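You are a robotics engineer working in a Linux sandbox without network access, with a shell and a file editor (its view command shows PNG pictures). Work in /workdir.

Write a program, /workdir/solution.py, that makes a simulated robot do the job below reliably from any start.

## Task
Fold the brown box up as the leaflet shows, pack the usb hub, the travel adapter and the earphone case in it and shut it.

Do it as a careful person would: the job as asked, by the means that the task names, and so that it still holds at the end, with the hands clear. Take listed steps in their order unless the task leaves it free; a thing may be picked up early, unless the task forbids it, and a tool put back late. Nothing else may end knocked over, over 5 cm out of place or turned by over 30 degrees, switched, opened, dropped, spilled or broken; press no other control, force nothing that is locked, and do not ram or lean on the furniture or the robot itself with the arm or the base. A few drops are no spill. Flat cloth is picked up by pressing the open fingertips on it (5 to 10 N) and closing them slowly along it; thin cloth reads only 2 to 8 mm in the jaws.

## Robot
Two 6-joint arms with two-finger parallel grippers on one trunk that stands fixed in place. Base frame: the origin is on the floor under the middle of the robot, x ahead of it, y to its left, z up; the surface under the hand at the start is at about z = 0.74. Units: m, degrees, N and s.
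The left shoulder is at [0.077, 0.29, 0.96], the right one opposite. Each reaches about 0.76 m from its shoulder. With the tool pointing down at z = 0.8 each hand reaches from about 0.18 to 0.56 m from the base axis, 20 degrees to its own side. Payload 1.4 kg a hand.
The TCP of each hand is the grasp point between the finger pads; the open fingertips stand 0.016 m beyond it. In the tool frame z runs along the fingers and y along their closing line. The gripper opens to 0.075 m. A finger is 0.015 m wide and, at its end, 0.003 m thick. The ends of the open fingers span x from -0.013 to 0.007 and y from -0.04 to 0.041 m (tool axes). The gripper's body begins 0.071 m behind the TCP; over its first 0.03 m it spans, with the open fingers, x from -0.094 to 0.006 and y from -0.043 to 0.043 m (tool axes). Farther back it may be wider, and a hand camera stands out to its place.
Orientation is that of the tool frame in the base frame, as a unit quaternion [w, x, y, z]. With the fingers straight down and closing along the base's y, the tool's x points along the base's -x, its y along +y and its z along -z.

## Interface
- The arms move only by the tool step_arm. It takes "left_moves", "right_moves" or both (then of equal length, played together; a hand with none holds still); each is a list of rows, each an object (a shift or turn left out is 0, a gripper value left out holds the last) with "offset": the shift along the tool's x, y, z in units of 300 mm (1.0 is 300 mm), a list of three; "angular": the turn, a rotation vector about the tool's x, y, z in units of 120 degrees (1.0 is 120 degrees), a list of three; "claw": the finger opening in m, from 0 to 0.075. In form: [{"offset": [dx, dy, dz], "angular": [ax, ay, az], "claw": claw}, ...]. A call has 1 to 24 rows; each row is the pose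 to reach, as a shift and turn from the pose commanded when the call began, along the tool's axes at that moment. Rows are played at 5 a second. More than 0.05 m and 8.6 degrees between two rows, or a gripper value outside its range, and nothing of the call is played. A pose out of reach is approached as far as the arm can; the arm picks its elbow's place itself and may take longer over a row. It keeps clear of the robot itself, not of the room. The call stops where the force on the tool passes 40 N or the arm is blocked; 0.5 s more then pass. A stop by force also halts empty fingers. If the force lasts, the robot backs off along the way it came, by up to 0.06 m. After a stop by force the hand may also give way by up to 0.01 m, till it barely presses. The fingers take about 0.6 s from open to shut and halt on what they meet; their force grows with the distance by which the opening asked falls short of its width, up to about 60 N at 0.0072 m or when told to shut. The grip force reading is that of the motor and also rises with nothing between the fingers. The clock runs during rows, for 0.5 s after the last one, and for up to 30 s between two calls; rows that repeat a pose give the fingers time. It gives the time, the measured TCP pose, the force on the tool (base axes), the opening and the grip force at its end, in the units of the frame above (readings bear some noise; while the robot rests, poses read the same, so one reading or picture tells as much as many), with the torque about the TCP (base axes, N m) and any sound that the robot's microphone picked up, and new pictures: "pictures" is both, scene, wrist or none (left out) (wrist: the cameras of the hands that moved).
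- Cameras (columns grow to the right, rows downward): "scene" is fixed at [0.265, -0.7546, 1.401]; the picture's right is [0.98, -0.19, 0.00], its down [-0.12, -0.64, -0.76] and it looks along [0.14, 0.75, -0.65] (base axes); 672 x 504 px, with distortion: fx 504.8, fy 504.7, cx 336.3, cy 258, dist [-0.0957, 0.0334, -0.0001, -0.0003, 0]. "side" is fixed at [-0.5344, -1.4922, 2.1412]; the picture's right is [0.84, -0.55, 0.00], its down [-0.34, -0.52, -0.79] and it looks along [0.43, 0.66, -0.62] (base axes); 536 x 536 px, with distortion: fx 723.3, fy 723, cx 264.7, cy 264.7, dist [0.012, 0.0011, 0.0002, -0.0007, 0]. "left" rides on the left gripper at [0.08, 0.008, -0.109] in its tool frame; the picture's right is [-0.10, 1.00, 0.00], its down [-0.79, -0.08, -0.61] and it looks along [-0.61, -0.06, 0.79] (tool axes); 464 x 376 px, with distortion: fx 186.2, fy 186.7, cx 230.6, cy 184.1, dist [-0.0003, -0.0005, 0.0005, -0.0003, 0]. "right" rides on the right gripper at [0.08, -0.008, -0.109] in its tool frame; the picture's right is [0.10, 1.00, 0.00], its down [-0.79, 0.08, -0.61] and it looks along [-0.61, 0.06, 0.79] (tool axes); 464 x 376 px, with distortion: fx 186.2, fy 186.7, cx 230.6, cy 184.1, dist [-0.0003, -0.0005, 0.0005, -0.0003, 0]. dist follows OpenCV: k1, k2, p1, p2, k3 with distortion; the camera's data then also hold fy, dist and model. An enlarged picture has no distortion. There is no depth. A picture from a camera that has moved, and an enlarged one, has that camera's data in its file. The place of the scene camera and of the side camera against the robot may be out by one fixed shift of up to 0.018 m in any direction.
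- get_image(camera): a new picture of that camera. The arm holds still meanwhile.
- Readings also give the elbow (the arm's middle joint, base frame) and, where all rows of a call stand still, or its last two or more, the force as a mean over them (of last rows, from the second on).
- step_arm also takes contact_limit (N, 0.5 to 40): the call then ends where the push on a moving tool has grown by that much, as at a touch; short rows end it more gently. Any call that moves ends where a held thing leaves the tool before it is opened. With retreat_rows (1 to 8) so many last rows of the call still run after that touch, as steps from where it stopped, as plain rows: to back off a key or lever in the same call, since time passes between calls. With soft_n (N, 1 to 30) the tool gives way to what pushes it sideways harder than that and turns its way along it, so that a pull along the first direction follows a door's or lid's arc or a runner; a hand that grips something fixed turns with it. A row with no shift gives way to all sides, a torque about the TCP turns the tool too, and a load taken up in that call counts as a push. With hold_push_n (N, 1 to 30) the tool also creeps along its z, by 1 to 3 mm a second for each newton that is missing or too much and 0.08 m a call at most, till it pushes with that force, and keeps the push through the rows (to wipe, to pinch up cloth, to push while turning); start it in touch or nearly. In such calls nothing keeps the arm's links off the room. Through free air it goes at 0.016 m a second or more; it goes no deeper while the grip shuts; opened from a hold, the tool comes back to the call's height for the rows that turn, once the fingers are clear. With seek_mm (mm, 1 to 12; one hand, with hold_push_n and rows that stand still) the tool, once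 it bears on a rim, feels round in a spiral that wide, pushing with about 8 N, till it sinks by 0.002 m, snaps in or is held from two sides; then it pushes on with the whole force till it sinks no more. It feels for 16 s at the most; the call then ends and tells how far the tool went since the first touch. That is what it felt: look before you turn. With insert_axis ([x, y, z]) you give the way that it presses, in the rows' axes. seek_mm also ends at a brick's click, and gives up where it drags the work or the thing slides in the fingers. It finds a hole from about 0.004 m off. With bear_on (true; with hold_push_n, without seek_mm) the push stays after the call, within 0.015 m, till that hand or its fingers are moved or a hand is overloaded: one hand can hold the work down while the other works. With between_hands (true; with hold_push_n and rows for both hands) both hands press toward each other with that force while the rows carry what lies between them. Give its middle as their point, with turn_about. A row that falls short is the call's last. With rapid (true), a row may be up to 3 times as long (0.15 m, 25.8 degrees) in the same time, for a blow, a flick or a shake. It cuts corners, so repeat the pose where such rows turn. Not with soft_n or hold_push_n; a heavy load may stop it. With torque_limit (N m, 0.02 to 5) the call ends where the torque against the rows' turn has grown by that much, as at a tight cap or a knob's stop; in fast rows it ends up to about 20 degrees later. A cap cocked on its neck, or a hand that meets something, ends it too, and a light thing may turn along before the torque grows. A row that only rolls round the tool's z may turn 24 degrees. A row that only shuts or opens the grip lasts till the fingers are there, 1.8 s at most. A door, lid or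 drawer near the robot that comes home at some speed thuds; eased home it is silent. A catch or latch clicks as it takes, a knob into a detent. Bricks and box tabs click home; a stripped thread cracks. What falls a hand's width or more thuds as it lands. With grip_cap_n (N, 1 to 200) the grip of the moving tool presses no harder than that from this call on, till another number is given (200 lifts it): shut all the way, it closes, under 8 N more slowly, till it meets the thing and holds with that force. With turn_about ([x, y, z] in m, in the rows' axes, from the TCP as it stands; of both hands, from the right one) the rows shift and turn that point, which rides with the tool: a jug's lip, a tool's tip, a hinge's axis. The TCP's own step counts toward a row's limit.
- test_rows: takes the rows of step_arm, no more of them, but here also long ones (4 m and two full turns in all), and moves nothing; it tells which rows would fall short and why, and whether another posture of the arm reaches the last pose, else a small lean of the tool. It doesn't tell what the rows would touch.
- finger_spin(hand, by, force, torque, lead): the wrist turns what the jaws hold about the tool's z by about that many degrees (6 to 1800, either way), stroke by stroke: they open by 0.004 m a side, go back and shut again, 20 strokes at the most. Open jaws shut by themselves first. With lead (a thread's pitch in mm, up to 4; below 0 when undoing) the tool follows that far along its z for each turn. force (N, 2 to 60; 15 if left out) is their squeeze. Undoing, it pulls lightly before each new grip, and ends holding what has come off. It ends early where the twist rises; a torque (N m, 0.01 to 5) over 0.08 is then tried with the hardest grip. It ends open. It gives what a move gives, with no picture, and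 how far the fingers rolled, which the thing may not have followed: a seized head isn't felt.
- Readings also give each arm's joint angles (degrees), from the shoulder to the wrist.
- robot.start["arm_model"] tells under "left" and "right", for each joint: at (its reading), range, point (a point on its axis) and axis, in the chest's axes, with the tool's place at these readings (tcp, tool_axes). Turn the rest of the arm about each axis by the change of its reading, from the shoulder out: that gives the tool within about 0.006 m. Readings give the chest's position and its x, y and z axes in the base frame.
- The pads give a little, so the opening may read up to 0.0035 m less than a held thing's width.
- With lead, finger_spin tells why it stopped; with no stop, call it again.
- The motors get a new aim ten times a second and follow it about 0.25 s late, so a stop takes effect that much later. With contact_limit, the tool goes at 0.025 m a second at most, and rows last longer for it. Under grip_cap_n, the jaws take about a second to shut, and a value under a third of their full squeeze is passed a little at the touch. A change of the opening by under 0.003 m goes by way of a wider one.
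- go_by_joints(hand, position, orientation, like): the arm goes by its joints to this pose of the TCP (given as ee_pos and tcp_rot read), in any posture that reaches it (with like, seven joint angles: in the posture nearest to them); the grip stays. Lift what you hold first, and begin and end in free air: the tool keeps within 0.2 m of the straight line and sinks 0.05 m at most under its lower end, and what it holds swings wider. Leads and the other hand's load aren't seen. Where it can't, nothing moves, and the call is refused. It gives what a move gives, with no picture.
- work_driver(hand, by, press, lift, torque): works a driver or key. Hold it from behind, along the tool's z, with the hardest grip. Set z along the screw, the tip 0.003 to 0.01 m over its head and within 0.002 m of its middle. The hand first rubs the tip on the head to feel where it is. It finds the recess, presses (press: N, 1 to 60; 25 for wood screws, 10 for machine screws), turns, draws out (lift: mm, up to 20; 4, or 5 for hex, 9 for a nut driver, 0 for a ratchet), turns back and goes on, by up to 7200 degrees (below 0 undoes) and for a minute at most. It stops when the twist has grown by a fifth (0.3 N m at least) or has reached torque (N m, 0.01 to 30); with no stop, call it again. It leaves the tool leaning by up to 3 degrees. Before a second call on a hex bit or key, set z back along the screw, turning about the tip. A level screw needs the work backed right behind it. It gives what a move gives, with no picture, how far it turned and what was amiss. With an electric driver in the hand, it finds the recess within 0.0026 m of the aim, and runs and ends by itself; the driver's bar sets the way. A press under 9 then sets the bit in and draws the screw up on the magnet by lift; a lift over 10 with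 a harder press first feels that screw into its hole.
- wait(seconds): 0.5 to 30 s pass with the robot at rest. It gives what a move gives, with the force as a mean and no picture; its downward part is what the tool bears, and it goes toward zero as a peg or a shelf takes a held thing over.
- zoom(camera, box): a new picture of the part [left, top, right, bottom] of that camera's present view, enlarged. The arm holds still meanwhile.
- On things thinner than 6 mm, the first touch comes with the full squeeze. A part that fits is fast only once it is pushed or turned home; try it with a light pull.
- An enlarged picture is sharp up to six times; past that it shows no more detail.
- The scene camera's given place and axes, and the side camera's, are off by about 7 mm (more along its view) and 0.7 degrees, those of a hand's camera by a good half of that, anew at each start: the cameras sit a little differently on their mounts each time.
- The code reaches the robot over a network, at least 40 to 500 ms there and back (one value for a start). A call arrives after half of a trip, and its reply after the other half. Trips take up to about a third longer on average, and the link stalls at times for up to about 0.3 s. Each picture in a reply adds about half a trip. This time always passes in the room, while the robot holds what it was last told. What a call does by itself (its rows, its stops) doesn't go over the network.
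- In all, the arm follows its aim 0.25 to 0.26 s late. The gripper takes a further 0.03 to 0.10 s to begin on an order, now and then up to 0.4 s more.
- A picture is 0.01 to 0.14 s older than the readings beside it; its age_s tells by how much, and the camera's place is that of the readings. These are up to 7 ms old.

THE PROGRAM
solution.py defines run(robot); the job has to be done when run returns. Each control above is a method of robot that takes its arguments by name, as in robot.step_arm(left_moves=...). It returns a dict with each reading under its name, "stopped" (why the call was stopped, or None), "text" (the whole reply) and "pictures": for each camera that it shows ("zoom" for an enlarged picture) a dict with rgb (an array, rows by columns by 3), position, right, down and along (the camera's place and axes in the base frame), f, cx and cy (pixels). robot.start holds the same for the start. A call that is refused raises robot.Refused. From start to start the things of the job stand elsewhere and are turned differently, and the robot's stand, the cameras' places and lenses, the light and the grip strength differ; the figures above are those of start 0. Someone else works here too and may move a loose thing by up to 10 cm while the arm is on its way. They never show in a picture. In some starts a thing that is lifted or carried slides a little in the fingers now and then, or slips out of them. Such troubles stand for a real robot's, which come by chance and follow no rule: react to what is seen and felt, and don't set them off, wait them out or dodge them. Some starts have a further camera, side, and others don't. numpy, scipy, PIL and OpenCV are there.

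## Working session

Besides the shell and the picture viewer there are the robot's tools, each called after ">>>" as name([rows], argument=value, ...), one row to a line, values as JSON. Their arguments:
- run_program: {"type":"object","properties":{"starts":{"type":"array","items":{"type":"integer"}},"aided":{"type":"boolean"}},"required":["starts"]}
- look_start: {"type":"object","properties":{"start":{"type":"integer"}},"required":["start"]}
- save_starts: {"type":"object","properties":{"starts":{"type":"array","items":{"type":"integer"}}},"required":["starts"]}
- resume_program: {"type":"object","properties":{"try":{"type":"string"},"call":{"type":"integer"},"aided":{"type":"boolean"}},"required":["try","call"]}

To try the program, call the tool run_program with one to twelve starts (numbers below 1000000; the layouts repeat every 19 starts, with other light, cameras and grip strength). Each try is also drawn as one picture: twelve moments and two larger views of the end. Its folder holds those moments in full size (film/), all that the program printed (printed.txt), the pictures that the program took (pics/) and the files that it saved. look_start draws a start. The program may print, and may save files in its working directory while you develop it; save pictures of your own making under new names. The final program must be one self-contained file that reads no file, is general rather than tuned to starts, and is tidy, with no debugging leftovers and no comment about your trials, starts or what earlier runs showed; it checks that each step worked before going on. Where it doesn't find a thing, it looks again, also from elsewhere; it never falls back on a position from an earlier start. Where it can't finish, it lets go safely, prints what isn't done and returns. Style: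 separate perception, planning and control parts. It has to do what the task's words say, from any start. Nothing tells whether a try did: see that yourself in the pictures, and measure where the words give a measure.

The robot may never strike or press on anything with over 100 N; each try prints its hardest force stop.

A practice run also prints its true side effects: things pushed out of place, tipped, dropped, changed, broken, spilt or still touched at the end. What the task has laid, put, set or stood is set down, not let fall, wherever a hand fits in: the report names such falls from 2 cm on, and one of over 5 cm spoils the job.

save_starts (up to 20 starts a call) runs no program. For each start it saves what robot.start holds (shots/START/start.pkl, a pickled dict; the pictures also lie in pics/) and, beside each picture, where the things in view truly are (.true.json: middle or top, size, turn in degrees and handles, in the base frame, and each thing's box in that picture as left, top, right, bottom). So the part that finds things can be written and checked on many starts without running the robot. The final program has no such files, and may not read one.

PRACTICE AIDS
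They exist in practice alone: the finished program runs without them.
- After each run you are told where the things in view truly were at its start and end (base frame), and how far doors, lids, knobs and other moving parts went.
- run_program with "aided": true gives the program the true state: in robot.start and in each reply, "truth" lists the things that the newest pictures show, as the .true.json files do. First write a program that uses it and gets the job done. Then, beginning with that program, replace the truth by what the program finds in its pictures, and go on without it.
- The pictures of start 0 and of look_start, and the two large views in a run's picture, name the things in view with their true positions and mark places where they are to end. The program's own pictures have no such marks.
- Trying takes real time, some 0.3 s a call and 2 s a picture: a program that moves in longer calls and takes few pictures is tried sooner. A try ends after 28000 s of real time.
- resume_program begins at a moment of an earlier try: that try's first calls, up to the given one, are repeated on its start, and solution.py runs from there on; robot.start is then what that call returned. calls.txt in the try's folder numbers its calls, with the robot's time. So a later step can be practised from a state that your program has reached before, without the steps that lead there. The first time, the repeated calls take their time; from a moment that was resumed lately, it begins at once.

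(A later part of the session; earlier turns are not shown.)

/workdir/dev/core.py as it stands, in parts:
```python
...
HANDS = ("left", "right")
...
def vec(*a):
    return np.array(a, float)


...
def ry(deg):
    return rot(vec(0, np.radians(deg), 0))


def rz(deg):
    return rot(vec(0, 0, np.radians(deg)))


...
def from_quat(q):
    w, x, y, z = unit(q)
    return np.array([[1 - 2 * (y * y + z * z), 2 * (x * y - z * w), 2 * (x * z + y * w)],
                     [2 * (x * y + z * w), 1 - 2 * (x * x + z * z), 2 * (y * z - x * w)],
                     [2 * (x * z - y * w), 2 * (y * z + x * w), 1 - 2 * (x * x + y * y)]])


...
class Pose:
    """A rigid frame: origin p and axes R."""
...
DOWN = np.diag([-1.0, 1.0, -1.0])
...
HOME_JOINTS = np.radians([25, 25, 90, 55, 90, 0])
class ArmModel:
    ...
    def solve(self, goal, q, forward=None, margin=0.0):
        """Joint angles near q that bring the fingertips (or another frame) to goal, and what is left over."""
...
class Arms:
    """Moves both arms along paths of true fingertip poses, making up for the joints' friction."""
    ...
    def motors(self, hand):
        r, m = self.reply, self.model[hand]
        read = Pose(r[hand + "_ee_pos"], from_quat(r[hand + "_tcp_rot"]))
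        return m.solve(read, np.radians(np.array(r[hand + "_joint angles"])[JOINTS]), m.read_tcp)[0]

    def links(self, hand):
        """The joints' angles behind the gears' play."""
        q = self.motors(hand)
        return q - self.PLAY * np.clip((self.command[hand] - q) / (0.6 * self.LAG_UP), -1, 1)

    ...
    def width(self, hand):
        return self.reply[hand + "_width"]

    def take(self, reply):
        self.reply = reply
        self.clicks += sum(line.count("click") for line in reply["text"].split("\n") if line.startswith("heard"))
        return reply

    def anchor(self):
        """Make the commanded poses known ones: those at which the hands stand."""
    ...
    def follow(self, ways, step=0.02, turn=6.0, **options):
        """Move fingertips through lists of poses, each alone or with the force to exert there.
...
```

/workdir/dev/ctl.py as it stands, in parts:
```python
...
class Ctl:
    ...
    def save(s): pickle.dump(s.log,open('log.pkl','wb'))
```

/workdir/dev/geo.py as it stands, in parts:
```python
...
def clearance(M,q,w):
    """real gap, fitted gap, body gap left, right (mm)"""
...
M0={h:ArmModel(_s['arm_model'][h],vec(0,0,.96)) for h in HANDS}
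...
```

```bash
cd /workdir; cat dev/dbg.py; cat dev/exp.py; cat dev/geo.py
```

```text
from core import *
import pickle,os,sys
from PIL import Image
np.set_printoptions(precision=1,suppress=True,linewidth=200)
SHORT={'right side':'Rs','left side':'Ls','right front ear':'Rfe','left front ear':'Lfe','right back ear':'Rbe','left back ear':'Lbe','front wall':'fw','wall top':'top','inner wall':'in','back wall':'bw','lid':'lid','right lid wing':'Rw','left lid wing':'Lw','lid flap':'flap'}
class Spy:
    quiet=()
    """wraps the robot; counts calls, keeps the truth"""
    def __init__(s,robot):
        s._r=robot; s.seen=set(); s.start=robot.start; s.Refused=robot.Refused; s.n=0; s.truth={}; s.fresh=set(); s.note(robot.start)
    def note(s,r):
        s.fresh=set()
        for t in r.get('truth',[]): s.truth[t['name']]=t; s.fresh.add(t['name'])
        for l in r['text'].split('\n'):
            if not l.startswith(('left_','right_','chest','clock','left joints','right joints','stops so','a new pic','taken')) and 'of its own' not in l and l.strip(): print('  MSG',s.n,l[:200]); s.seen.add(l)
    def __getattr__(s,k):
        def f(**a):
            r=getattr(s._r,k)(**a); s.n+=1; s.note(r); return r
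        return f
    def box(s):
        t=s.truth['brown box']; return Pose(t['centre'][:2]+[TABLE_Z],rz(t['yaw']-180))
    def state(s):
        t=s.truth.get('brown box')
        if t is None: return ''
        x=''
        if 'brown box lid' in s.fresh and 'brown box back wall' not in s.fresh:
            l=s.truth['brown box lid']; p=s.box().inv()(l['centre'])*1000; w=np.radians(np.arange(-5,100)); u=w+np.radians(l['now'])
            x=' bw~%d '%(np.argmin(np.hypot(-86.5-51*np.cos(w)-82*np.cos(u)-p[1],1.5+51*np.sin(w)+82*np.sin(u)-p[2]))-5)
        return x+f"box {t['centre']} {(t['yaw'])%360-180:.0f} tilt {t['tilt']} "+' '.join(f"{v}={s.truth['brown box '+k]['now']:.0f}" for k,v in SHORT.items() if 'brown box '+k in s.fresh and abs(s.truth['brown box '+k]['now'])>0.4 and (v not in s.quiet))
class Lab:
    def __init__(s,robot,st=None,resume=None):
        s.r=Spy(robot); s.shots=[]; s.base=0
        if resume:
            d=pickle.load(open(resume,'rb')); 
            if 'arm_model' not in robot.start: robot.start['arm_model']=d['arm_model']
            s.a=Arms(s.r); s.a.model=d['model']; s.a.command=d['command']; s.a.goal=d['goal']; s.a.force=d['force']; s.B=d['B']; s.r.n=d['n']; s.r.truth={**d['truth'],**s.r.truth}; s.cams=d['cams']
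        else:
            s.a=Arms(s.r); cal=pickle.load(open('/workdir/dev/calib.pkl','rb'))
            for h in HANDS:
                s.a.model[h].errors,s.a.model[h].mount=cal[st,h]
            s.a.anchor()
            s.B=s.r.box(); s.cams={k:{x:y for x,y in v.items() if x!='rgb'} for k,v in robot.start['pictures'].items()}
    def mark(s,name):
        pickle.dump(dict(model=s.a.model,command=s.a.command,goal=s.a.goal,force=s.a.force,B=s.B,n=s.r.n,truth=s.r.truth,cams=s.cams,arm_model=s.r.start['arm_model']),open(f'at_{s.r.n}.pkl','wb')); print('MARK',name,s.r.n)
    def P(s,x,y,z,R): return s.B*Pose(vec(x,y,z)*MM,R)
    def N(s,x,y,z,at=(0,0,0)): return wrench(s.B.R@vec(x,y,z),s.B.R@vec(*at)*MM)
    def say(s,tag='',hands=HANDS):
        o=f'[{s.r.n}] {tag}: '
        for h in hands:
            t=s.B.inv()*s.a.tip(h); g=s.B.inv()*s.a.aim(h); o+=f"{h[0]} {t.p*1000} e{(t.p-g.p)*1000} F{np.round(s.a.reply[h+'_wrist_force']).astype(int)} w{s.a.width(h)*1000:.1f} "
        print(o+s.r.state())
    def view(s,cam='scene',at=(0,0,20),half=0.17,tag=''):
        p=s.cams[cam]; Q=s.B(vec(*at)*MM)-p['position']; z=Q@p['along']; u=p['cx']+p['f']*(Q@p['right'])/z; v=p['cy']+p['f']*(Q@p['down'])/z; w=p['f']*half/z
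        W,H=2*p['cx'],2*p['cy']; u=np.clip(u,w,W-w-10); v=np.clip(v,w*.75,H-w*.75-14)
        s.keep(s.r.zoom(camera=cam,box=[float(u-w),float(v-w*.75),float(u+w),float(v+w*.75)])['pictures']['zoom']['rgb'],tag)
    def hand(s,h,tag=''): s.keep(s.r.get_image(camera=h)['pictures'][h]['rgb'],tag)
    def hz(s,h,box,tag=''): s.keep(s.r.zoom(camera=h,box=[float(b) for b in box])['pictures']['zoom']['rgb'],tag)
    def keep(s,im,tag):
        im=im.astype(np.float32); im=np.clip(255*(im/max(60,np.percentile(im,99)))**0.8,0,255).astype(np.uint8)
        im=cv2.resize(im,(400,300),interpolation=cv2.INTER_AREA); cv2.putText(im,f'{s.r.n} {tag}',(4,16),0,0.55,(255,255,0),1); s.shots.append(im)
    def done(s):
        if not s.shots: return
        c=min(4,len(s.shots)) if len(s.shots)>6 else min(3,len(s.shots)); S=s.shots+[s.shots[0]*0]*(-len(s.shots)%c)
        im=Image.fromarray(np.vstack([np.hstack(S[i:i+c]) for i in range(0,len(S),c)])); im.save('sheet.png')
        try: im.save('/workdir/pics/last.png')
        except Exception as e: print(e)
def guarded(f):
    def run(robot):
        import traceback
        box=[]
        Image.new('RGB',(20,20)).save('/workdir/pics/last.png')
        try: f(robot,box)
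        except Exception: print(traceback.format_exc()[-700:])
        for L in box: L.done()
    return run
def probe(L,pairs):
    """pairs of (pose, wrench) for left and right; what test_rows says"""
    a=L.a; moves={}
    for i,h in enumerate(HANDS):
        m=a.model[h]; back=m.read_tcp(a.command[h]).inv(); q=a.goal[h]; rows=[]
        for pr in pairs:
            p,f=pr[i] if isinstance(pr[i],tuple) else (pr[i],FREE)
            q,miss=m.solve(p,q,margin=0.05); s=back*m.read_tcp(q+a.strain(h,q,f))
            rows.append({"offset":(s.p/0.3).tolist(),"angular":(np.degrees(rotvec(s.R))/120).tolist()})
        moves[h+'_moves']=rows
    return L.r._r.test_rows(**moves)['text']
import time,os
def run(robot):
    t=time.time(); f=lambda: '%.1f'%(time.time()%10000)
    print('begin',f(),os.getpid()); robot.wait(seconds=20); print('waited',f())
    robot.step_arm(left_moves=[{'offset':[0,0,-0.001*i]} for i in range(24)]); print('moved',f())
    robot.get_image(camera='left'); print('image',f()); robot.zoom(camera='left',box=[0,0,200,150]); print('zoom',f())
    r=robot.step_arm(left_moves=[{'offset':[0,0,0.001]}],pictures='wrist'); print('step+pic',f())
    robot.get_image(camera='scene'); print('scene',f())
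from core import *
import pickle
SP=np.array([(0,0,0,-5,7,1,1),(0,-10,0,-28,13,1,1),(0,-35,6,-50,14,1,1),(0,-65,8,-60,12,1,1),(0,-92,8,-63,10,1,1),(0,-5,10,-62,17,1,1),(0,-10,30,-88,20,1,0),(0,0,0,-120,32,0,0),(0,0,0,-160,32,0,0),(0,55,0,-125,8,0,0),(0,90,0,-130,17,0,0),(0,-45,0,-100,20,0,0),
 (1,0,0,0,33,0,0),(1,0,0,36,33,0,0),(2,0,0,0,45,0,0),(2,35,0,0,35,0,0),(3,0,0,0,45,0,0),(3,-60,0,0,35,0,0),(3,-120,0,0,35,0,0)],float)
_m=SP[:,5]>0
REAL=(np.r_[SP[:,0],SP[_m,0]].astype(int),np.r_[SP[:,1:4],SP[_m,1:4]*[1,-1,1]],np.r_[SP[:,4],SP[_m,4]],np.r_[SP[:,6],-SP[_m,6]])
*FIT,BODY=pickle.load(open('/workdir/dev/spheres.pkl','rb'))
def frames(m,q):
    tcp,p,a=m.chain(q); u=unit(p[3]-p[2])
    return [tcp*TIP,Pose(p[5],np.c_[a[4],cross(a[5],a[4]),a[5]]),Pose(p[4],np.c_[a[4],a[3],cross(a[4],a[3])]),Pose(p[3],np.c_[u,a[3],cross(u,a[3])])]
def balls(F,w,S):
    l,C,r,j=S; C=C+np.outer(j*w*500,vec(0,1,0))
    return np.array([F[k].p*1000+F[k].R@c for k,c in zip(l,C)]),r
def clearance(M,q,w):
    """real gap, fitted gap, body gap left, right (mm)"""
    F={h:frames(M[h],q[h]) for h in HANDS}; o=[]
    for S in (REAL,FIT):
        (a,r),(b,_)=[balls(F[h],w[h],S) for h in HANDS]
        o.append((np.linalg.norm(a[:,None]-b[None],axis=-1)-r[:,None]-r[None]).min())
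    for c in (a,b):
        dx=c[:,0]-BODY[0]; dz=np.maximum(BODY[1]-c[:,2],c[:,2]-BODY[2])
        o.append((np.where((dx>0)&(dz>0),np.hypot(dx,dz),np.maximum(dx,dz))-r).min())
    return np.array(o)
_s=pickle.load(open('/workdir/shots/0/start.pkl','rb'))
M0={h:ArmModel(_s['arm_model'][h],vec(0,0,.96)) for h in HANDS}
def check(B,l,r,wl=0,wr=0):
    q={};s=''
    for h,p in zip(HANDS,(l,r)):
        q[h],e=M0[h].solve(B*Pose(vec(*p[:3])*MM,p[3]),HOME_JOINTS,margin=0.05)
        s+=f"{h[0]} {np.degrees(q[h]).astype(int)}{' MISS %.0f'%(e*1000) if e>1e-3 else ''} "
    return s+str(clearance(M0,q,{'left':wl,'right':wr}).astype(int))
def worst(B,ls,rs,wl=0,wr=0):
    """least gaps over lists of poses; misses"""
    Q={};miss=0
    for h,ps in zip(HANDS,(ls,rs)):
        Q[h]=[]
        for p in ps:
            q,e=M0[h].solve(B*Pose(vec(*p[:3])*MM,p[3]),HOME_JOINTS,margin=0.05); Q[h].append(q); miss=max(miss,e)
    n=max(len(ls),len(rs))
    c=np.min([clearance(M0,{h:Q[h][min(i,len(Q[h])-1)] for h in HANDS},{'left':wl,'right':wr}) for i in range(n)],0)
    return f"{c.astype(int)}{' MISS %.0f'%(miss*1000) if miss>1e-3 else ''}"
```

```bash
cd /workdir; cat dev/mkcal.py; cat dev/vis.py; ls runs | head -100; df -h . | tail -1
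```

```text
from core import *
import pickle
np.set_printoptions(precision=2,suppress=True,linewidth=200)
D=pickle.load(open('cal.pkl','rb'))
out={}
for run,st in (('007_start0',0),('007_start4',4)):
  s=pickle.load(open(f'../shots/{st}/start.pkl','rb'))
  for h in HANDS:
    m=ArmModel(s['arm_model'][h],vec(0,0,.96)); M=[];C=[]
    for r,p,F,c in D[run,h]:
        C.append(Pose(p['position'],nearest_rotation(np.c_[p['right'],p['down'],p['along']])))
        M.append(Pose(r[h+'_ee_pos'],from_quat(r[h+'_tcp_rot'])).inv()*C[-1])
    m.mount=Pose(np.mean([x.p for x in M],0),nearest_rotation(np.mean([x.R for x in M],0)))
    dat=[]
    for (r,p,F,c),cam in zip(D[run,h],C):
        q=m.solve(cam*m.mount.inv(),c[h][1],m.read_tcp)[0]
        if np.abs(q-c[h][1]).max()>0.1: continue
        q=q-Arms.PLAY*np.clip((c[h][0]-q)/(0.6*Arms.LAG_UP),-1,1)
        dat.append((q,F,np.linalg.cholesky(np.linalg.inv(np.linalg.inv(F['H'])*0.3**2+np.diag([0.0003**2]*3+[0.001**2]*3))).T))
    def res(x):
        o=[]
        for q,F,L in dat:
            c=m.camera(q,x); o.append(L@np.r_[F['c']-c.p,rotvec(F['R']@c.R.T)])
        return np.concatenate(o+[x/m.PRIOR])
    x=m.errors.copy()
    for it in range(4):
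        r=res(x); J=np.stack([(res(x+e)-r)/1e-6 for e in np.eye(len(x))*1e-6],1); x-=np.linalg.lstsq(J,r,rcond=None)[0]
    m.errors=x; q=np.radians(np.array(s[h+'_joint angles'])[JOINTS])
    print(run,h,(res(x)**2).sum()/2,x/m.PRIOR,'start tcp err',(m.true_tcp(q).p-m.read_tcp(q).p)*1000,'cam',x[18:21]*1000,np.sqrt(np.diag(np.linalg.inv(J.T@J)))[18:21]*1000)
    out[st,h]=(x,m.mount)
pickle.dump(out,open('calib.pkl','wb'))
from ctl import *
import cv2
HALF=[(0,192.3),(27.3,192.3),(29,195.2),(60,195.2),(61.5,192.3),(75.3,192.3),(78.5,138),(82.3,137.6),(82.3,88),(84.3,88),(84.3,142.2),(120,142.2),(129.7,122.4),(129.7,83.3),(131.5,83.3),(131.5,-83.3),(129.7,-83.3),(129.7,-120.5),(119.7,-140.6),(84,-140.6),(84,-83.3),(81,-83.3),(81,-137.4),(77.2,-137.4),(77.2,-143),(84.6,-144.6),(94.1,-150.7),(103.4,-160.9),(111.6,-174.4),(118.8,-189.8),(118.8,-275.6),(77.3,-290.7),(77.2,-298.6),(71.5,-299),(60,-340.8),(0,-340.8)]
OUT=A(HALF+[(-x,y) for x,y in HALF[::-1]][1:])/1000
def samples(step=0.004):
    P=[];N=[];E=[]
    for k,(a,b) in enumerate(zip(OUT[:-1],OUT[1:])):
        L=np.linalg.norm(b-a)
        if L<0.009: continue
        m=(a+b)/2
        if 0.08<abs(m[0])<0.086 and abs(a[0]-b[0])<0.001: continue
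        d=(b-a)/L; n=max(1,int((L-0.004)/step))
        for i in range(n):
            P.append(a+d*(0.002+(L-0.004)*(i+.5)/n)); N.append([-d[1],d[0]]); E.append(k)
    P=A(P);N=A(N)
    return np.c_[P,np.full(len(P),0.003)],np.c_[N,np.zeros(len(N))],A(E)
SP,SN,SE=samples()
def cam_of(p): return A(p['position'],float),ortho(np.c_[p['right'],p['down'],p['along']])
def ortho(R):
    u,_,v=np.linalg.svd(R); return u@v
def pix(p,c,R,P):
    Q=(P-c)@R; z=np.maximum(Q[...,2],1e-3); x=Q[...,0]/z; y=Q[...,1]/z
    if 'dist' in p:
        k1,k2,p1,p2,k3=p['dist']; r=np.minimum(x*x+y*y,3); g=1+k1*r+k2*r*r+k3*r**3
        x,y=x*g+2*p1*x*y+p2*(r+2*x*x),y*g+p1*(r+2*y*y)+2*p2*x*y
    return np.stack([p['cx']+p['f']*x,p['cy']+p.get('fy',p['f'])*y],-1)
def feats(rgb):
    f=cv2.GaussianBlur(rgb.astype(np.float32),(0,0),0.7)
    return f
def find_edges(f,uv,n,rad):
    t=np.arange(-rad-3,rad+3.01,0.5,dtype=np.float32)
    g=(uv[:,None]+n[:,None]*t[None,:,None]).astype(np.float32)
    h,w=f.shape[:2]; ok=(g[...,0]>0)&(g[...,0]<w-1)&(g[...,1]>0)&(g[...,1]<h-1)
    v=cv2.remap(f,g[...,0],g[...,1],cv2.INTER_LINEAR)
    s=v.sum(-1)+10; br=(v[...,0]-v[...,2])/s
    k=6
    ins=br[:,:-2*k]; out=br[:,2*k:]
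    good=(ins>0.12)&(ins<0.36)&(out<0.02)&ok[:,:-2*k]&ok[:,2*k:]
    F=v[...,0]-0.85*v[...,2]
    gr=(F[:,k-2:-k-2]-F[:,k+2:-k+2])/s[:,:-2*k]
    sc=np.where(good,gr*(1-0.3*np.abs(t[k:-k])/rad),0); j=sc.argmax(1); i=np.arange(len(j))
    val=sc[i,j]>0.04
    W=F[i[:,None],j[:,None]+np.arange(2*k+1)]
    fr=np.clip((W-W[:,-2:].mean(1,keepdims=True))/(W[:,:2].mean(1,keepdims=True)-W[:,-2:].mean(1,keepdims=True)+1e-6),-0.2,1.2)
    d=t[j]-0.25+fr.sum(1)*0.5
    return d,val
def fit_cam(p,c,R,B,rads=(30,20,12,6,3,2,2)):
    f=feats(p['rgb']); P=SP@B[1].T+B[0]; N=SN@B[1].T; T=np.cross([0,0,1],N)
    for rad in rads:
        uv=pix(p,c,R,P); t=pix(p,c,R,P+T*1e-3)-uv; t/=np.linalg.norm(t,axis=1)[:,None]+1e-9
        n=np.c_[-t[:,1],t[:,0]]; n*=np.sign(((pix(p,c,R,P+N*1e-3)-uv)*n).sum(1))[:,None]
        d,ok=find_edges(f,uv,n,rad); ok&=((P-c)@R[:,2])>0.03
        if ok.sum()<10: return None
        m=uv+n*d[:,None]
        for it in range(4):
            u=pix(p,c,R,P); r=((m-u)*n).sum(1)[ok]
            J=np.stack([((pix(p,c+e[:3],Rv(e[3:])@R,P)-u)*n).sum(1)[ok]/1e-5 for e in np.eye(6)*1e-5],1)
            w=1/(1+(r/max(0.4,rad/4))**2)
            H=J.T@(J*w[:,None]); x=np.linalg.solve(H+np.diag([1e4]*3+[1e2]*3)*rad,J.T@(w*r))
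            c=c+x[:3]; R=Rv(x[3:])@R
    return dict(c=c,R=R,H=H,r=r,ok=ok,m=m,n=n)
def draw(p,c,R,B,fit=None,k=2):
    im=cv2.resize(np.clip((p['rgb']/255.)**0.7*255,0,255).astype(np.uint8),None,fx=k,fy=k,interpolation=cv2.INTER_CUBIC)
    for u in pix(p,c,R,SP@B[1].T+B[0]):
        if np.abs(u).max()<3000: cv2.circle(im,tuple(np.round((u+.5)*k-.5).astype(int)),1,(255,0,0),-1)
    if fit:
        for u in fit['m'][fit['ok']]: cv2.circle(im,tuple(np.round((u+.5)*k-.5).astype(int)),1,(0,255,0),-1)
    return im
def boxof(r):
    t=[x for x in r['truth'] if x['name']=='brown box'][0]
    return A(t['centre'][:2]+[0.74]),Rz(t['yaw']-180)
002_start0
003_start4
004_start1
005_start1
006_start1
007_start0
007_start4
008_start0
009_start0
010_start0
011_start0
012_start0
013_start0
014_start0
015_start0
016_start0
017_start0
018_start0
019_start0
020_start0
021_start0
022_start0
023_start0
024_start0
025_start0
026_start0
027_start0
028_start0
029_start0
030_start0
031_start0
032_start0
033_start0
034_start0
035_start0
036_start0
037_start0
038_start0
039_start0
040_start0
041_start0
042_start0
043_start0
044_start0
045_start0
046_start0
047_start0
048_start0
049_start0
050_start0
051_start0
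052_start0
053_start0
054_start0
055_start0
056_start0
057_start0
058_start0
059_start0
060_start0
061_start0
062_start0
063_start0
064_start0
065_start0
066_start0
067_start0
068_start0
069_start0
070_start0
071_start0
072_start0
073_start0
074_start0
075_start0
076_start0
077_start0
078_start0
079_start0
080_start0
081_start0
082_start0
082_start1
082_start2
082_start3
/dev/vda        252G  2.4G   79G   3% /
```

```bash
cd /workdir; cat start0/pics/000_left.json; echo; python -c "
import json,pickle
d=json.load(open('shots/0/pics/000_scene.true.json'))
for t in d['things']: print(t)
s=pickle.load(open('shots/0/start.pkl','rb')); print(s.keys()); print({k:(v if k!='rgb' else v.shape) for k,v in s['pictures']['left'].items()}); print(s['text'][:1500])
"; ls runs/081_start0 runs/081_start0/pics | head -60; ls runs/007_start0/pics | wc -l
```

```text
{"position": [0.2247, 0.1435, 1.104], "right": [0.1128, 0.9935, -0.0161], "down": [0.7802, -0.0785, 0.6205], "along": [0.6152, -0.0826, -0.784], "f": 186.2, "cx": 230.6, "cy": 184.1, "fy": 186.7, "dist": [-0.0003, -0.0005, 0.0005, -0.0003, 0], "model": "radial", "age_s": 0.033}
{'name': 'brown box', 'centre': [0.357, -0.037, 0.741], 'size': [0.163, 0.173, 0.003], 'yaw': 174.0, 'tilt': 0, 'foot_top_z': [0.74, 0.743], 'box': [265, 237, 355, 300]}
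{'name': 'usb hub', 'centre': [0.577, 0.141, 0.749], 'size': [0.095, 0.032, 0.018], 'yaw': -31.0, 'tilt': 0, 'foot_top_z': [0.74, 0.758], 'box': [370, 191, 413, 212]}
{'name': 'brown box inside', 'top': [0.357, -0.039, 0.743], 'size': [0.136, 0.136], 'yaw': 174.0}
{'name': 'travel adapter', 'centre': [0.551, -0.027, 0.754], 'size': [0.052, 0.04, 0.028], 'yaw': 99.0, 'tilt': 0, 'foot_top_z': [0.74, 0.768], 'box': [388, 234, 417, 261]}
{'name': 'earphone case', 'centre': [0.551, -0.166, 0.752], 'size': [0.062, 0.044, 0.024], 'yaw': 84.0, 'tilt': 0, 'foot_top_z': [0.74, 0.764], 'box': [409, 281, 438, 311]}
{'name': 'brown box right front ear', 'centre': [0.262, 0.085, 0.741], 'handles': [[0.268, 0.107, 0.741]], 'moves': 'turns', 'axis': [0.99, -0.1, 0.0], 'pivot': [0.258, 0.056, 0.741], 'now': -0.0, 'shut_open': [90.0, 0.0], 'box': [243, 224, 265, 243]}
{'name': 'brown box back wall', 'centre': [0.346, -0.149, 0.741], 'moves': 'turns', 'axis': [-0.99, 0.1, 0.0], 'pivot': [0.348, -0.124, 0.741], 'now': -0.0, 'shut_open': [90.0, 0.0], 'box': [265, 295, 358, 322]}
{'name': 'brown box inner wall', 'centre': [0.374, 0.131, 0.741], 'handles': [[0.376, 0.148, 0.741]], 'moves': 'turns', 'axis': [0.99, -0.1, 0.0], 'pivot': [0.372, 0.106, 0.741], 'now': -0.0, 'shut_open': [90.0, 0.0], 'box': [269, 208, 341, 224]}
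{'name': 'brown box wall top', 'centre': [0.371, 0.103, 0.741], 'moves': 'turns', 'axis': [0.99, -0.1, 0.0], 'pivot': [0.371, 0.1, 0.741], 'now': -0.0, 'shut_open': [90.0, 0.0], 'box': [268, 221, 341, 226]}
{'name': 'brown box right back ear', 'centre': [0.239, -0.138, 0.741], 'handles': [[0.241, -0.16, 0.741]], 'moves': 'turns', 'axis': [-0.99, 0.1, 0.0], 'pivot': [0.241, -0.109, 0.741], 'now': 0.0, 'shut_open': [90.0, 0.0], 'box': [238, 299, 264, 325]}
{'name': 'brown box front wall', 'centre': [0.368, 0.074, 0.741], 'moves': 'turns', 'axis': [0.99, -0.1, 0.0], 'pivot': [0.366, 0.049, 0.741], 'now': -0.0, 'shut_open': [90.0, 0.0], 'box': [266, 222, 345, 241]}
{'name': 'brown box lid', 'centre': [0.335, -0.256, 0.741], 'moves': 'turns', 'axis': [-0.99, 0.1, 0.0], 'pivot': [0.343, -0.174, 0.741], 'now': 0.0, 'shut_open': [90.0, 0.0], 'box': [266, 315, 369, 402]}
{'name': 'brown box right lid wing', 'centre': [0.238, -0.249, 0.741], 'handles': [[0.222, -0.259, 0.741]], 'moves': 'turns', 'axis': [0.1, 0.99, 0.0], 'pivot': [0.258, -0.248, 0.741], 'now': 0.0, 'shut_open': [90.0, 0.0], 'box': [239, 324, 268, 397]}
{'name': 'brown box right side', 'centre': [0.25, -0.027, 0.741], 'moves': 'turns', 'axis': [0.1, 0.99, 0.0], 'pivot': [0.276, -0.029, 0.741], 'now': -0.0, 'shut_open': [90.0, 0.0], 'box': [238, 242, 267, 301]}
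{'name': 'brown box left back ear', 'centre': [0.452, -0.159, 0.741], 'handles': [[0.44, -0.18, 0.741]], 'moves': 'turns', 'axis': [-0.99, 0.1, 0.0], 'pivot': [0.456, -0.131, 0.741], 'now': 0.0, 'shut_open': [90.0, 0.0], 'box': [356, 292, 384, 318]}
{'name': 'brown box left lid wing', 'centre': [0.431, -0.269, 0.741], 'handles': [[0.445, -0.282, 0.741]], 'moves': 'turns', 'axis': [-0.1, -0.99, 0.0], 'pivot': [0.412, -0.263, 0.741], 'now': 0.0, 'shut_open': [90.0, 0.0], 'box': [356, 318, 393, 391]}
dict_keys(['stopped', 'text', 'clock', 'left_ee_pos', 'left_tcp_rot', 'left_wrist_force', 'left_torque', 'left_width', 'left_gripper_force', 'left_joint angles', 'left_elbow', 'right_ee_pos', 'right_tcp_rot', 'right_wrist_force', 'right_torque', 'right_width', 'right_gripper_force', 'right_joint angles', 'right_elbow', 'chest position', 'chest axes', 'pictures', 'arm_model'])
{'position': array([0.2247, 0.1435, 1.104 ]), 'right': array([ 0.1128,  0.9935, -0.0161]), 'down': array([ 0.7802, -0.0785,  0.6205]), 'along': array([ 0.6152, -0.0826, -0.784 ]), 'f': 186.2, 'cx': 230.6, 'cy': 184.1, 'fy': 186.7, 'dist': array([-0.0003, -0.0005,  0.0005, -0.0003,  0.    ]), 'model': 'radial', 'age_s': 0.033, 'rgb': (376, 464, 3)}
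clock: 0.0
left_ee_pos: [0.3057, 0.1335, 0.9957]
left_tcp_rot: [0.004, 0.007, 1.0, -0.008]
left_wrist_force: [0.3, 0.3, -0.2]
left_torque: [0.0, 0.0, 0.01]
left_width: 0.075
left_gripper_force: 0.0
left_joint angles: [29.7, 12.9, 0.0, 86.5, 79.7, 89.4, 28.9]
left_elbow: [0.129, 0.261, 1.217]
right_ee_pos: [0.2988, -0.1488, 1.0015]
right_tcp_rot: [0.002, -0.005, 1.0, 0.013]
right_wrist_force: [-0.1, -0.1, 0.4]
right_torque: [0.03, 0.01, 0.03]
right_width: 0.075
right_gripper_force: 0.1
right_joint angles: [27.6, 10.0, 0.0, 88.8, 80.3, 88.7, 27.0]
right_elbow: [0.1181, -0.269, 1.2201]
chest position: [-0.0001, 0.0001, 0.96]
chest axes: [[1.0, -0.0004, 0.0], [0.0004, 1.0, 0.0], [0.0, 0.0, 1.0]]
runs/081_start0:
at_564.pkl
calls.txt
film
film.png
pics
printed.txt
sheet.png
solution.py

runs/081_start0/pics:
620_left.json
620_left.png
622_left.json
622_left.png
625_left.json
625_left.png
627_left.json
627_left.png
629_left.json
629_left.png
631_left.json
631_left.png
633_left.json
633_left.png
635_left.json
635_left.png
637_left.json
637_left.png
639_left.json
639_left.png
642_left.json
642_left.png
643_zoom.json
643_zoom.png
72
```

View /workdir/start0/pics/000_scene.png

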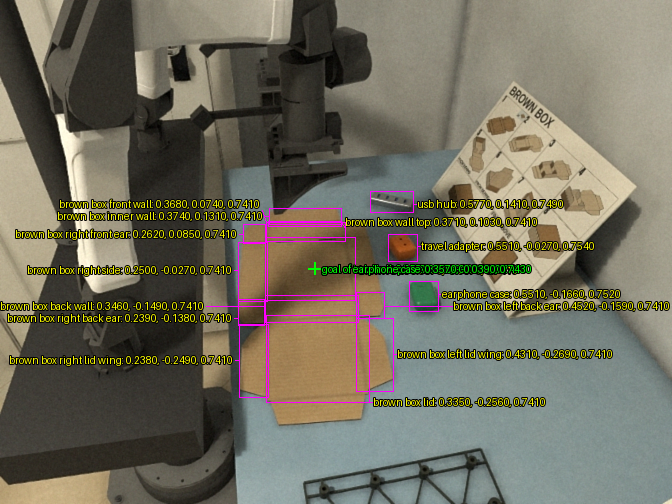

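```bash
cd /workdir; cat > dev/t.py <<'E'
import json,pickle,numpy as np,cv2
from PIL import Image
ims=[]
for s in range(19):
    d={}
    for c in ('scene','left','right','side'):
        try: d.update({t['name']:t for t in json.load(open(f'/workdir/shots/{s}/pics/000_{c}.true.json'))['things']})
        except FileNotFoundError: pass
    st=pickle.load(open(f'/workdir/shots/{s}/start.pkl','rb'))
    b=d['brown box']; o=f"{s}: box {b['centre'][:2]} {b['yaw']%360-180:.0f} "
    for k in d:
        if not k.startswith('brown box'): o+=f"| {k[:5]} {d[k]['centre']} {d[k].get('yaw')} "
    print(o, np.round(st['left_ee_pos'],2),np.round(st['right_ee_pos'],2), 'side' in st['pictures'])
    im=st['pictures']['scene']['rgb']; im=cv2.resize(im,(400,300),interpolation=cv2.INTER_AREA); cv2.putText(im,str(s),(4,20),0,0.7,(255,255,0),2); ims.append(im)
ims.append(ims[0]*0)
Image.fromarray(np.vstack([np.hstack(ims[i:i+5]) for i in range(0,20,5)])).save('/workdir/pics/m.png')
E
python dev/t.py
```

```text
0: box [0.357, -0.037] -6 | usb h [0.577, 0.141, 0.749] -31.0 | trave [0.551, -0.027, 0.754] 99.0 | earph [0.551, -0.166, 0.752] 84.0  [0.31 0.13 1.  ] [ 0.3  -0.15  1.  ] True
1: box [0.357, -0.096] 5 | usb h [0.551, 0.055, 0.749] 100.0 | trave [0.583, 0.181, 0.754] -69.0 | earph [0.557, -0.272, 0.752] 179.0 | door  [0.089, 0.514, 1.021] None  [0.35 0.5  0.95] [ 0.37 -0.19  0.95] True
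2: box [0.395, -0.042] 27 | usb h [0.587, 0.229, 0.749] 70.0 | trave [0.602, 0.04, 0.754] -133.0 | earph [0.603, -0.16, 0.754] 119.0  [0.26 0.08 1.  ] [ 0.31 -0.12  0.95] True
3: box [0.379, 0.28] 2 | usb h [0.511, 0.24, 0.752] -107.0 | trave [0.526, 0.134, 0.756] -147.0 | earph [0.533, 0.007, 0.752] -94.0  [0.26 0.3  1.01] [ 0.27 -0.01  0.95] True
4: box [0.392, 0.022] 6 | usb h [0.598, 0.122, 0.749] 83.0 | trave [0.613, -0.211, 0.754] 64.0 | earph [0.594, -0.066, 0.752] -91.0  [0.26 0.09 1.  ] [ 0.3  -0.15  0.98] True
5: box [0.342, -0.063] 28 | usb h [0.523, 0.181, 0.749] -92.0 | trave [0.542, 0.03, 0.754] -122.0 | earph [0.532, -0.227, 0.755] -67.0  [0.31 0.11 0.95] [ 0.36 -0.16  0.95] True
6: box [0.304, 0.0] 23 | usb h [0.51, 0.148, 0.749] 61.0 | trave [0.516, 0.047, 0.754] 24.0 | earph [0.594, -0.173, 0.752] 66.0  [0.36 0.16 0.95] [ 0.31 -0.12  0.95] True
7: box [0.366, 0.018] -14 | usb h [0.527, 0.242, 0.749] 126.0 | trave [0.53, -0.091, 0.754] -51.0 | earph [0.533, -0.241, 0.752] -70.0  [0.31 0.13 0.98] [ 0.31 -0.13  0.95] True
8: box [0.315, 0.004] 11 | usb h [0.467, 0.342, 0.749] 60.0 | trave [0.531, 0.153, 0.754] -97.0 | earph [0.534, -0.095, 0.752] 6.0  [0.32 0.24 0.95] [ 0.27 -0.06  0.97] True
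9: box [0.309, 0.004] -33 | usb h [0.525, 0.104, 0.749] -177.0 | trave [0.509, -0.044, 0.754] 167.0 | earph [0.454, -0.265, 0.752] 38.0  [0.31 0.13 0.95] [ 0.36 -0.16  0.95] True
10: box [0.4, 0.048] 18 | usb h [0.598, 0.205, 0.749] 95.0 | trave [0.577, 0.111, 0.754] 100.0 | earph [0.59, -0.058, 0.754] -165.0  [0.32 0.23 0.95] [ 0.27 -0.05  0.95] True
11: box [0.341, 0.015] 7 | usb h [0.574, 0.154, 0.749] -62.0 | trave [0.476, 0.306, 0.754] -91.0 | earph [0.573, -0.025, 0.752] 65.0  [0.34 0.19 0.95] [ 0.32 -0.09  0.95] True
12: box [0.355, 0.055] -11 | usb h [0.532, 0.189, 0.749] 80.0 | trave [0.547, -0.201, 0.754] -66.0 | earph [0.515, 0.053, 0.754] -49.0  [0.36 0.18 0.95] [ 0.32 -0.08  0.95] True
13: box [0.303, 0.1] 22 | usb h [0.482, 0.266, 0.749] 13.0 | trave [0.514, 0.019, 0.754] -86.0 | earph [0.524, -0.258, 0.752] 42.0  [0.29 0.17 1.  ] [ 0.26 -0.09  1.  ] True
14: box [0.381, 0.022] 18 | usb h [0.549, -0.068, 0.752] 108.0 | trave [0.558, -0.278, 0.756] -99.0 | earph [0.489, -0.25, 0.755] 83.0 | latti [0.362, -0.545, 0.749] 0.0  [0.26 0.07 1.01] [ 0.22 -0.51  0.97] True
15: box [0.372, 0.149] 19 | usb h [0.513, 0.419, 0.749] 18.0 | trave [0.546, 0.028, 0.756] 121.0 | earph [0.518, -0.13, 0.755] 125.0 | latti [0.362, -0.395, 0.749] 0.0  [0.34 0.29 0.95] [ 0.38 -0.44  0.95] True
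16: box [0.355, -0.095] 12 | usb h [0.513, 0.123, 0.749] -105.0 | trave [0.546, -0.008, 0.754] 177.0 | earph [0.516, -0.25, 0.754] -59.0  [0.27 0.05 0.97] [ 0.35 -0.18  0.95] True
17: box [0.361, 0.14] -14 | usb h [0.538, 0.159, 0.751] 18.0 | trave [0.543, 0.067, 0.754] -134.0 | earph [0.53, -0.146, 0.752] -69.0  [0.35 0.24 0.97] [ 0.27 -0.05  0.95] True
18: box [0.32, 0.05] -2 | usb h [0.53, 0.223, 0.749] -22.0 | trave [0.522, 0.045, 0.754] -100.0 | earph [0.527, -0.077, 0.752] -64.0  [0.33 0.22 0.95] [ 0.32 -0.1   0.95] True
```

View /workdir/pics/m.png

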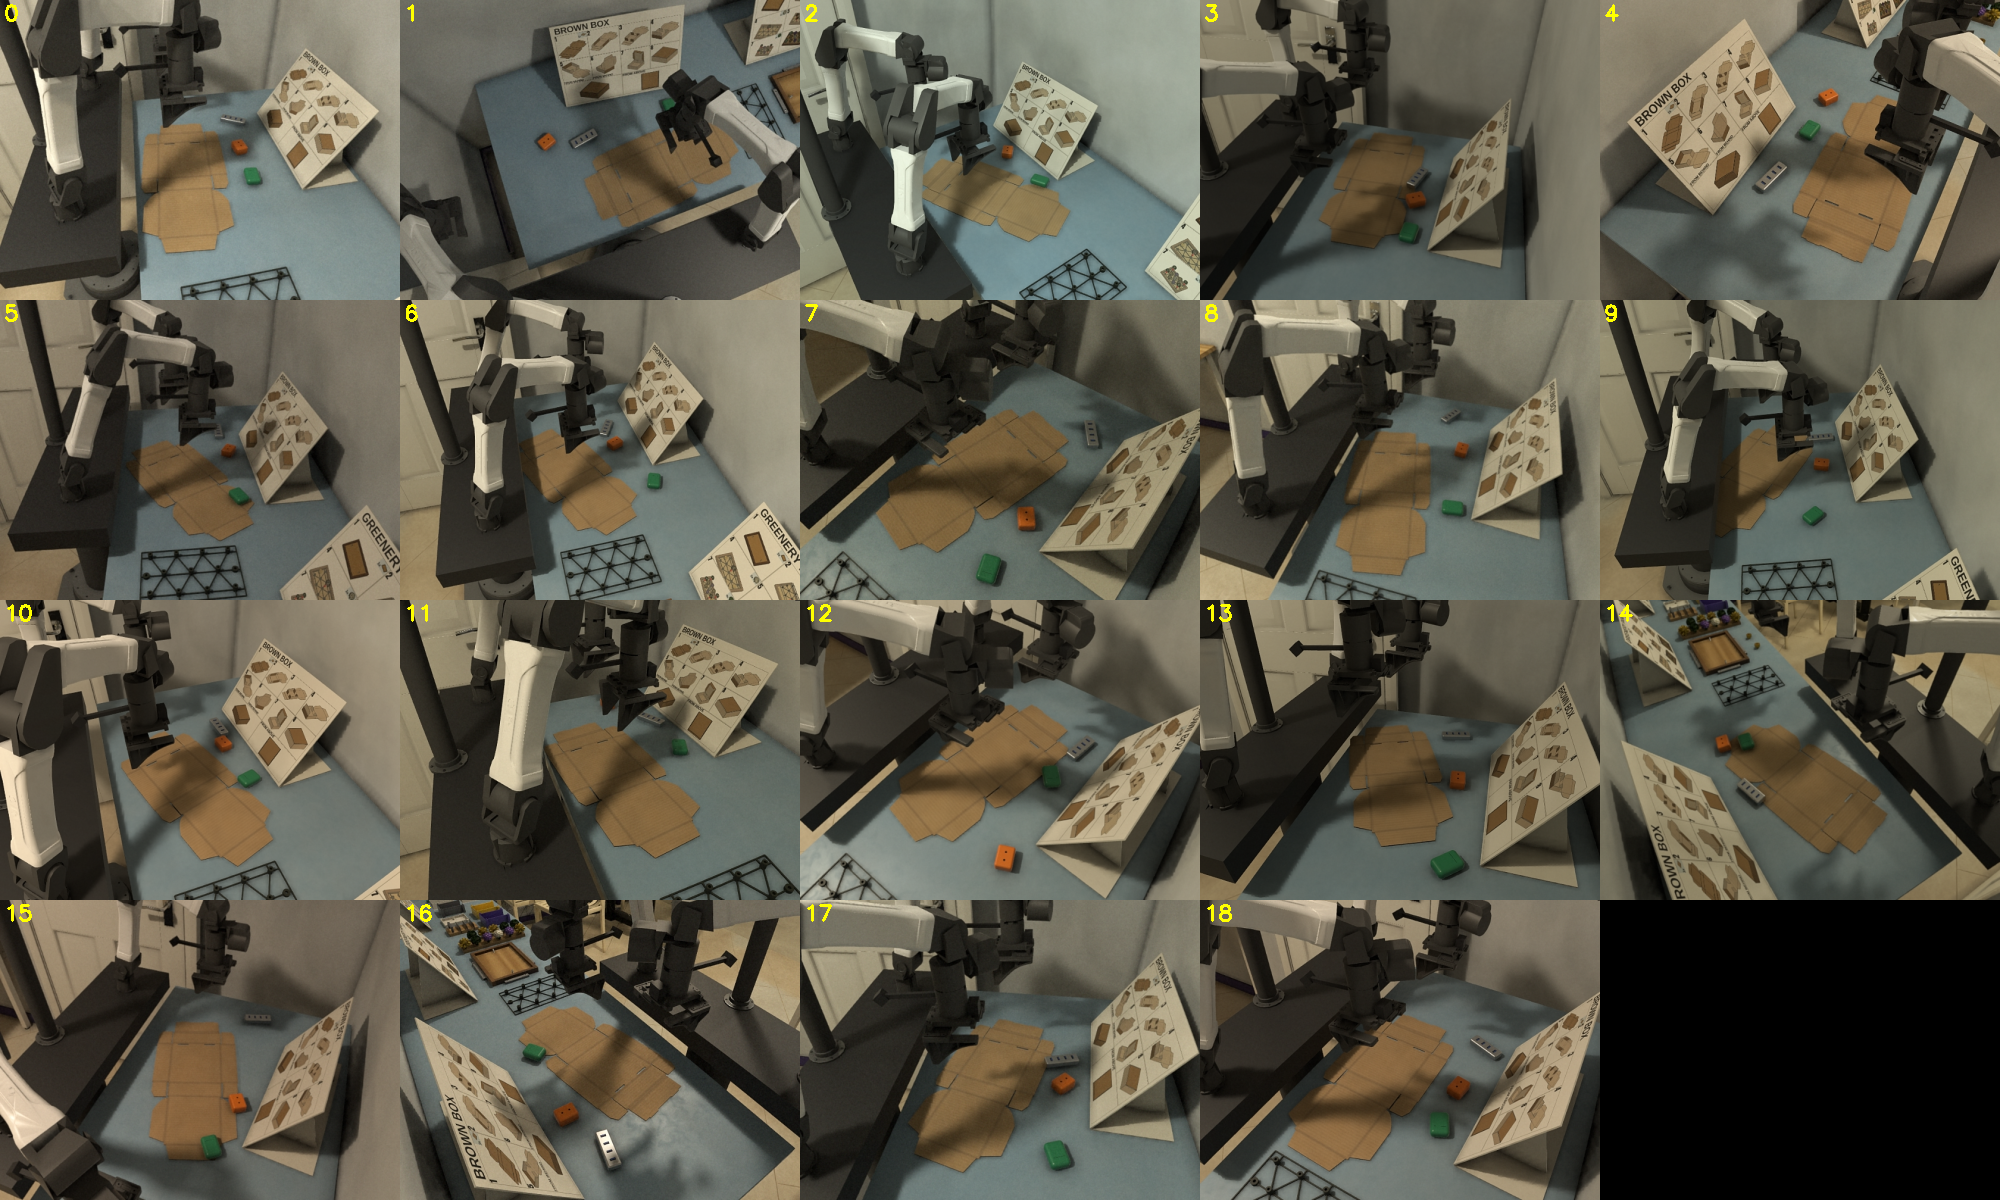

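```bash
cd /workdir; cat > dev/t.py <<'E'
import json,pickle,numpy as np,cv2,glob
from PIL import Image
fs=sorted(glob.glob('/workdir/runs/007_start0/pics/*left.png'))
g=lambda f:(np.clip(np.array(Image.open(f).convert('RGB'))/170.,0,1)**.7*255).astype(np.uint8)
ims=[g('/workdir/shots/3/pics/000_left.png'),g('/workdir/shots/16/pics/000_right.png'),g(fs[3]),g(fs[9]),g('/workdir/runs/081_start0/pics/642_left.png'),g('/workdir/runs/081_start0/pics/627_left.png')]
Image.fromarray(np.vstack([np.hstack(ims[i:i+3]) for i in (0,3)])).save('/workdir/pics/m.png')
s=pickle.load(open('/workdir/shots/0/start.pkl','rb')); print(s['arm_model']['left'])
E
python dev/t.py
```

```text
{'at': [29.66, 12.89, 0.0, 86.53, 79.67, 89.44, 28.92], 'range': [[-148.0, 173.0], [-88.0, 118.0], [0.0, 0.0], [2.0, 175.0], [-88.0, 88.0], [2.0, 178.0], [-118.0, 118.0]], 'point': [[0.06, 0.3, -0.0409], [0.0774, 0.2901, 0.0], [0.0774, 0.2901, 0.0], [0.1286, 0.2609, 0.2573], [0.3471, 0.1365, 0.2764], [0.3825, 0.1164, 0.2031], [0.3485, 0.1353, 0.1671]], 'axis': [[0.0, 0.0, -1.0], [0.4948, 0.869, 0.0], [0.0, 0.0, 0.0], [0.4948, 0.869, 0.0], [0.4948, 0.869, 0.0], [0.8689, -0.4947, 0.0158], [-0.0089, 0.0164, 0.9998]], 'slides': [False, False, False, False, False, False, False], 'tcp': [0.3056, 0.1338, 0.0358], 'tool_axes': [[-0.9999, 0.0129, -0.0091], [0.0131, 0.9998, -0.0163], [0.0089, -0.0164, -0.9998]]}
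```

View /workdir/pics/m.png

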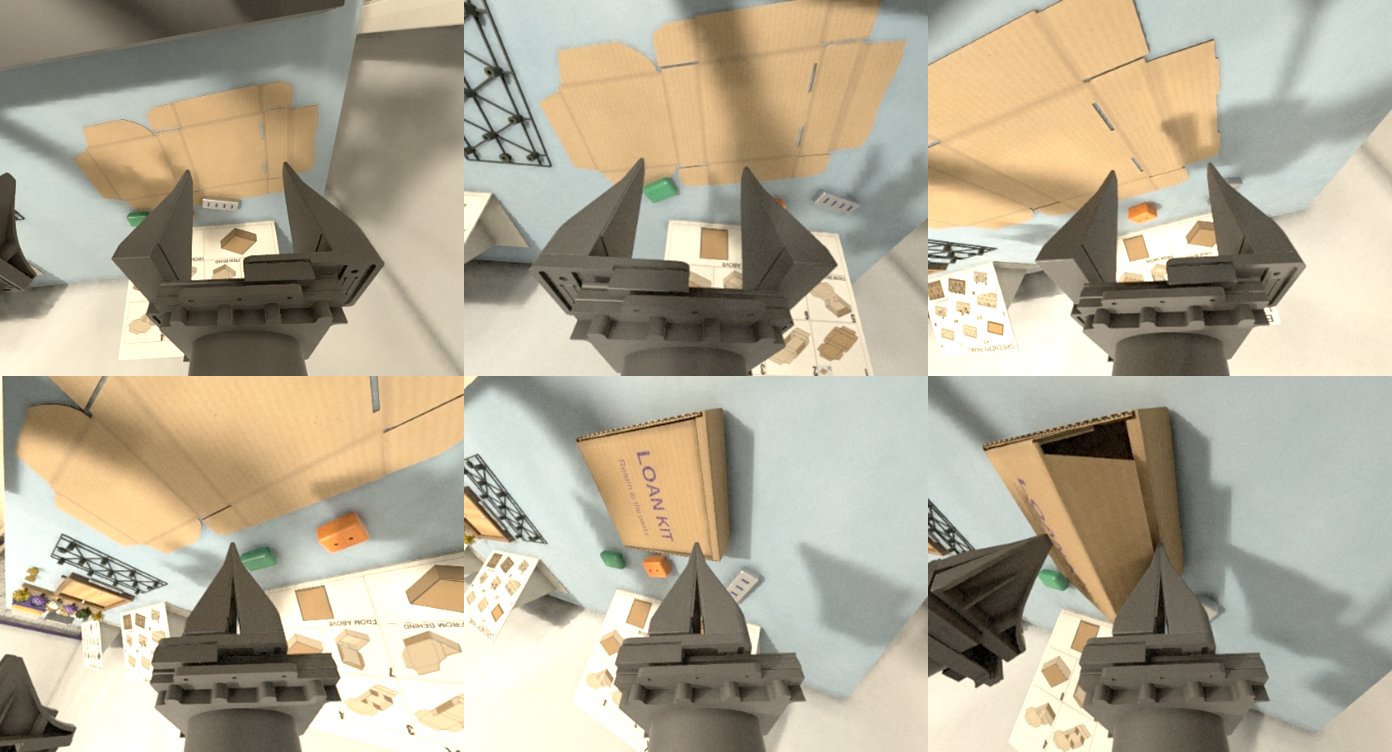

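```bash
cd /workdir; cat > dev/t.py <<'E'
from geo import *
np.set_printoptions(precision=1,suppress=True,linewidth=200)
def view(h,x,y,z,yaw,lean):
    k=1 if h=='left' else -1
    return Pose(vec(x,k*y,z),rz(k*yaw)@ry(-lean)@DOWN)
V=[((.30,.17,.95,0,0),(.30,.17,.95,0,0)),
((.43,.32,.92,20,22),(.40,.03,.90,-70,12)),
((.43,.20,.91,0,30),(.45,.12,.90,-15,32)),
((.45,.06,.90,-25,32),(.44,.28,.91,0,30)),
((.38,.06,.89,-80,12),(.40,.36,.92,30,15)),
((.38,.17,.89,60,0),(.36,.20,.89,-110,0)),
((.32,.20,.89,-120,0),(.38,.17,.89,60,0)),]
for l,r in V:
    q={};s=''
    for h,v in zip(HANDS,(l,r)):
        q[h],e=M0[h].solve(view(h,*v),HOME_JOINTS,margin=0.05); s+=f"{np.degrees(q[h]).astype(int)} {e*1000:.0f} "
    print(s,clearance(M0,q,{'left':.075,'right':.075}).astype(int))
E
cd dev; python t.py
```

```text
[24  8 98 72 90 24] 0 [24  8 98 72 89 24] 0  [210 180 115 115]
[ -1  10 103  45  96  16] 0 [ 38  35  71  62  83 -30] 0  [188 190 171 182]
[ 17   7 111  31  98  15] 0 [ 26  15 104  27  95   9] 0  [198 157 135 141]
[32 21 97 29 94  6] 0 [  3   6 113  30  91   3] 0  [212 172 149 141]
[ 37  27  85  57  81 -41] 0 [ -9  11 100  53  95  19] 0  [258 262 156 181]
[15 19 98 61 90 75] 0 [ 26  12 107  59  89 -83] 0  [177 182 168 123]
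[ 30   3 118  58  90 -89] 0 [15 19 98 61 89 75] 0  [172 160 102 168]
```

```bash
cd /workdir; cat > dev/exp.py <<'E'
from core import *
import pickle
def view(h,x,y,z,yaw,lean):
    k=1 if h=='left' else -1
    return Pose(vec(x,k*y,z),rz(k*yaw)@ry(-lean)@DOWN)
V=[((.30,.17,.95,0,0),(.30,.17,.95,0,0)),
((.43,.32,.92,20,22),(.40,.03,.90,-70,12)),
((.43,.20,.91,0,30),(.45,.12,.90,-15,32)),
((.45,.06,.90,-25,32),(.44,.28,.91,0,30)),
((.38,.06,.89,-80,12),(.40,.36,.92,30,15)),
((.38,.17,.89,60,0),(.36,.20,.89,-110,0)),
((.32,.20,.89,-120,0),(.38,.17,.89,60,0)),]
def run(robot):
    a=Arms(robot); a.anchor(); looks=[]; truth={}
    for i,vs in enumerate(V):
        a.follow({h:view(h,*v) for h,v in zip(HANDS,vs)},step=0.04,turn=7,claw={h:0 for h in HANDS},rest=3)
        for h in HANDS:
            r=a.take(robot.get_image(camera=h)); truth.update({t['name']:t for t in r['truth']})
            looks.append(dict(hand=h,q=a.links(h),motors=a.motors(h),pic=r['pictures'][h],read=Pose(r[h+'_ee_pos'],from_quat(r[h+'_tcp_rot'])),width=a.width(h),truth={t['name']:t for t in r['truth']}))
    pickle.dump((robot.start,looks,truth),open('survey.pkl','wb'))
E
cat solution.py
```

```text
import sys; sys.path.insert(0,'/workdir/dev')
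from exp import run
```

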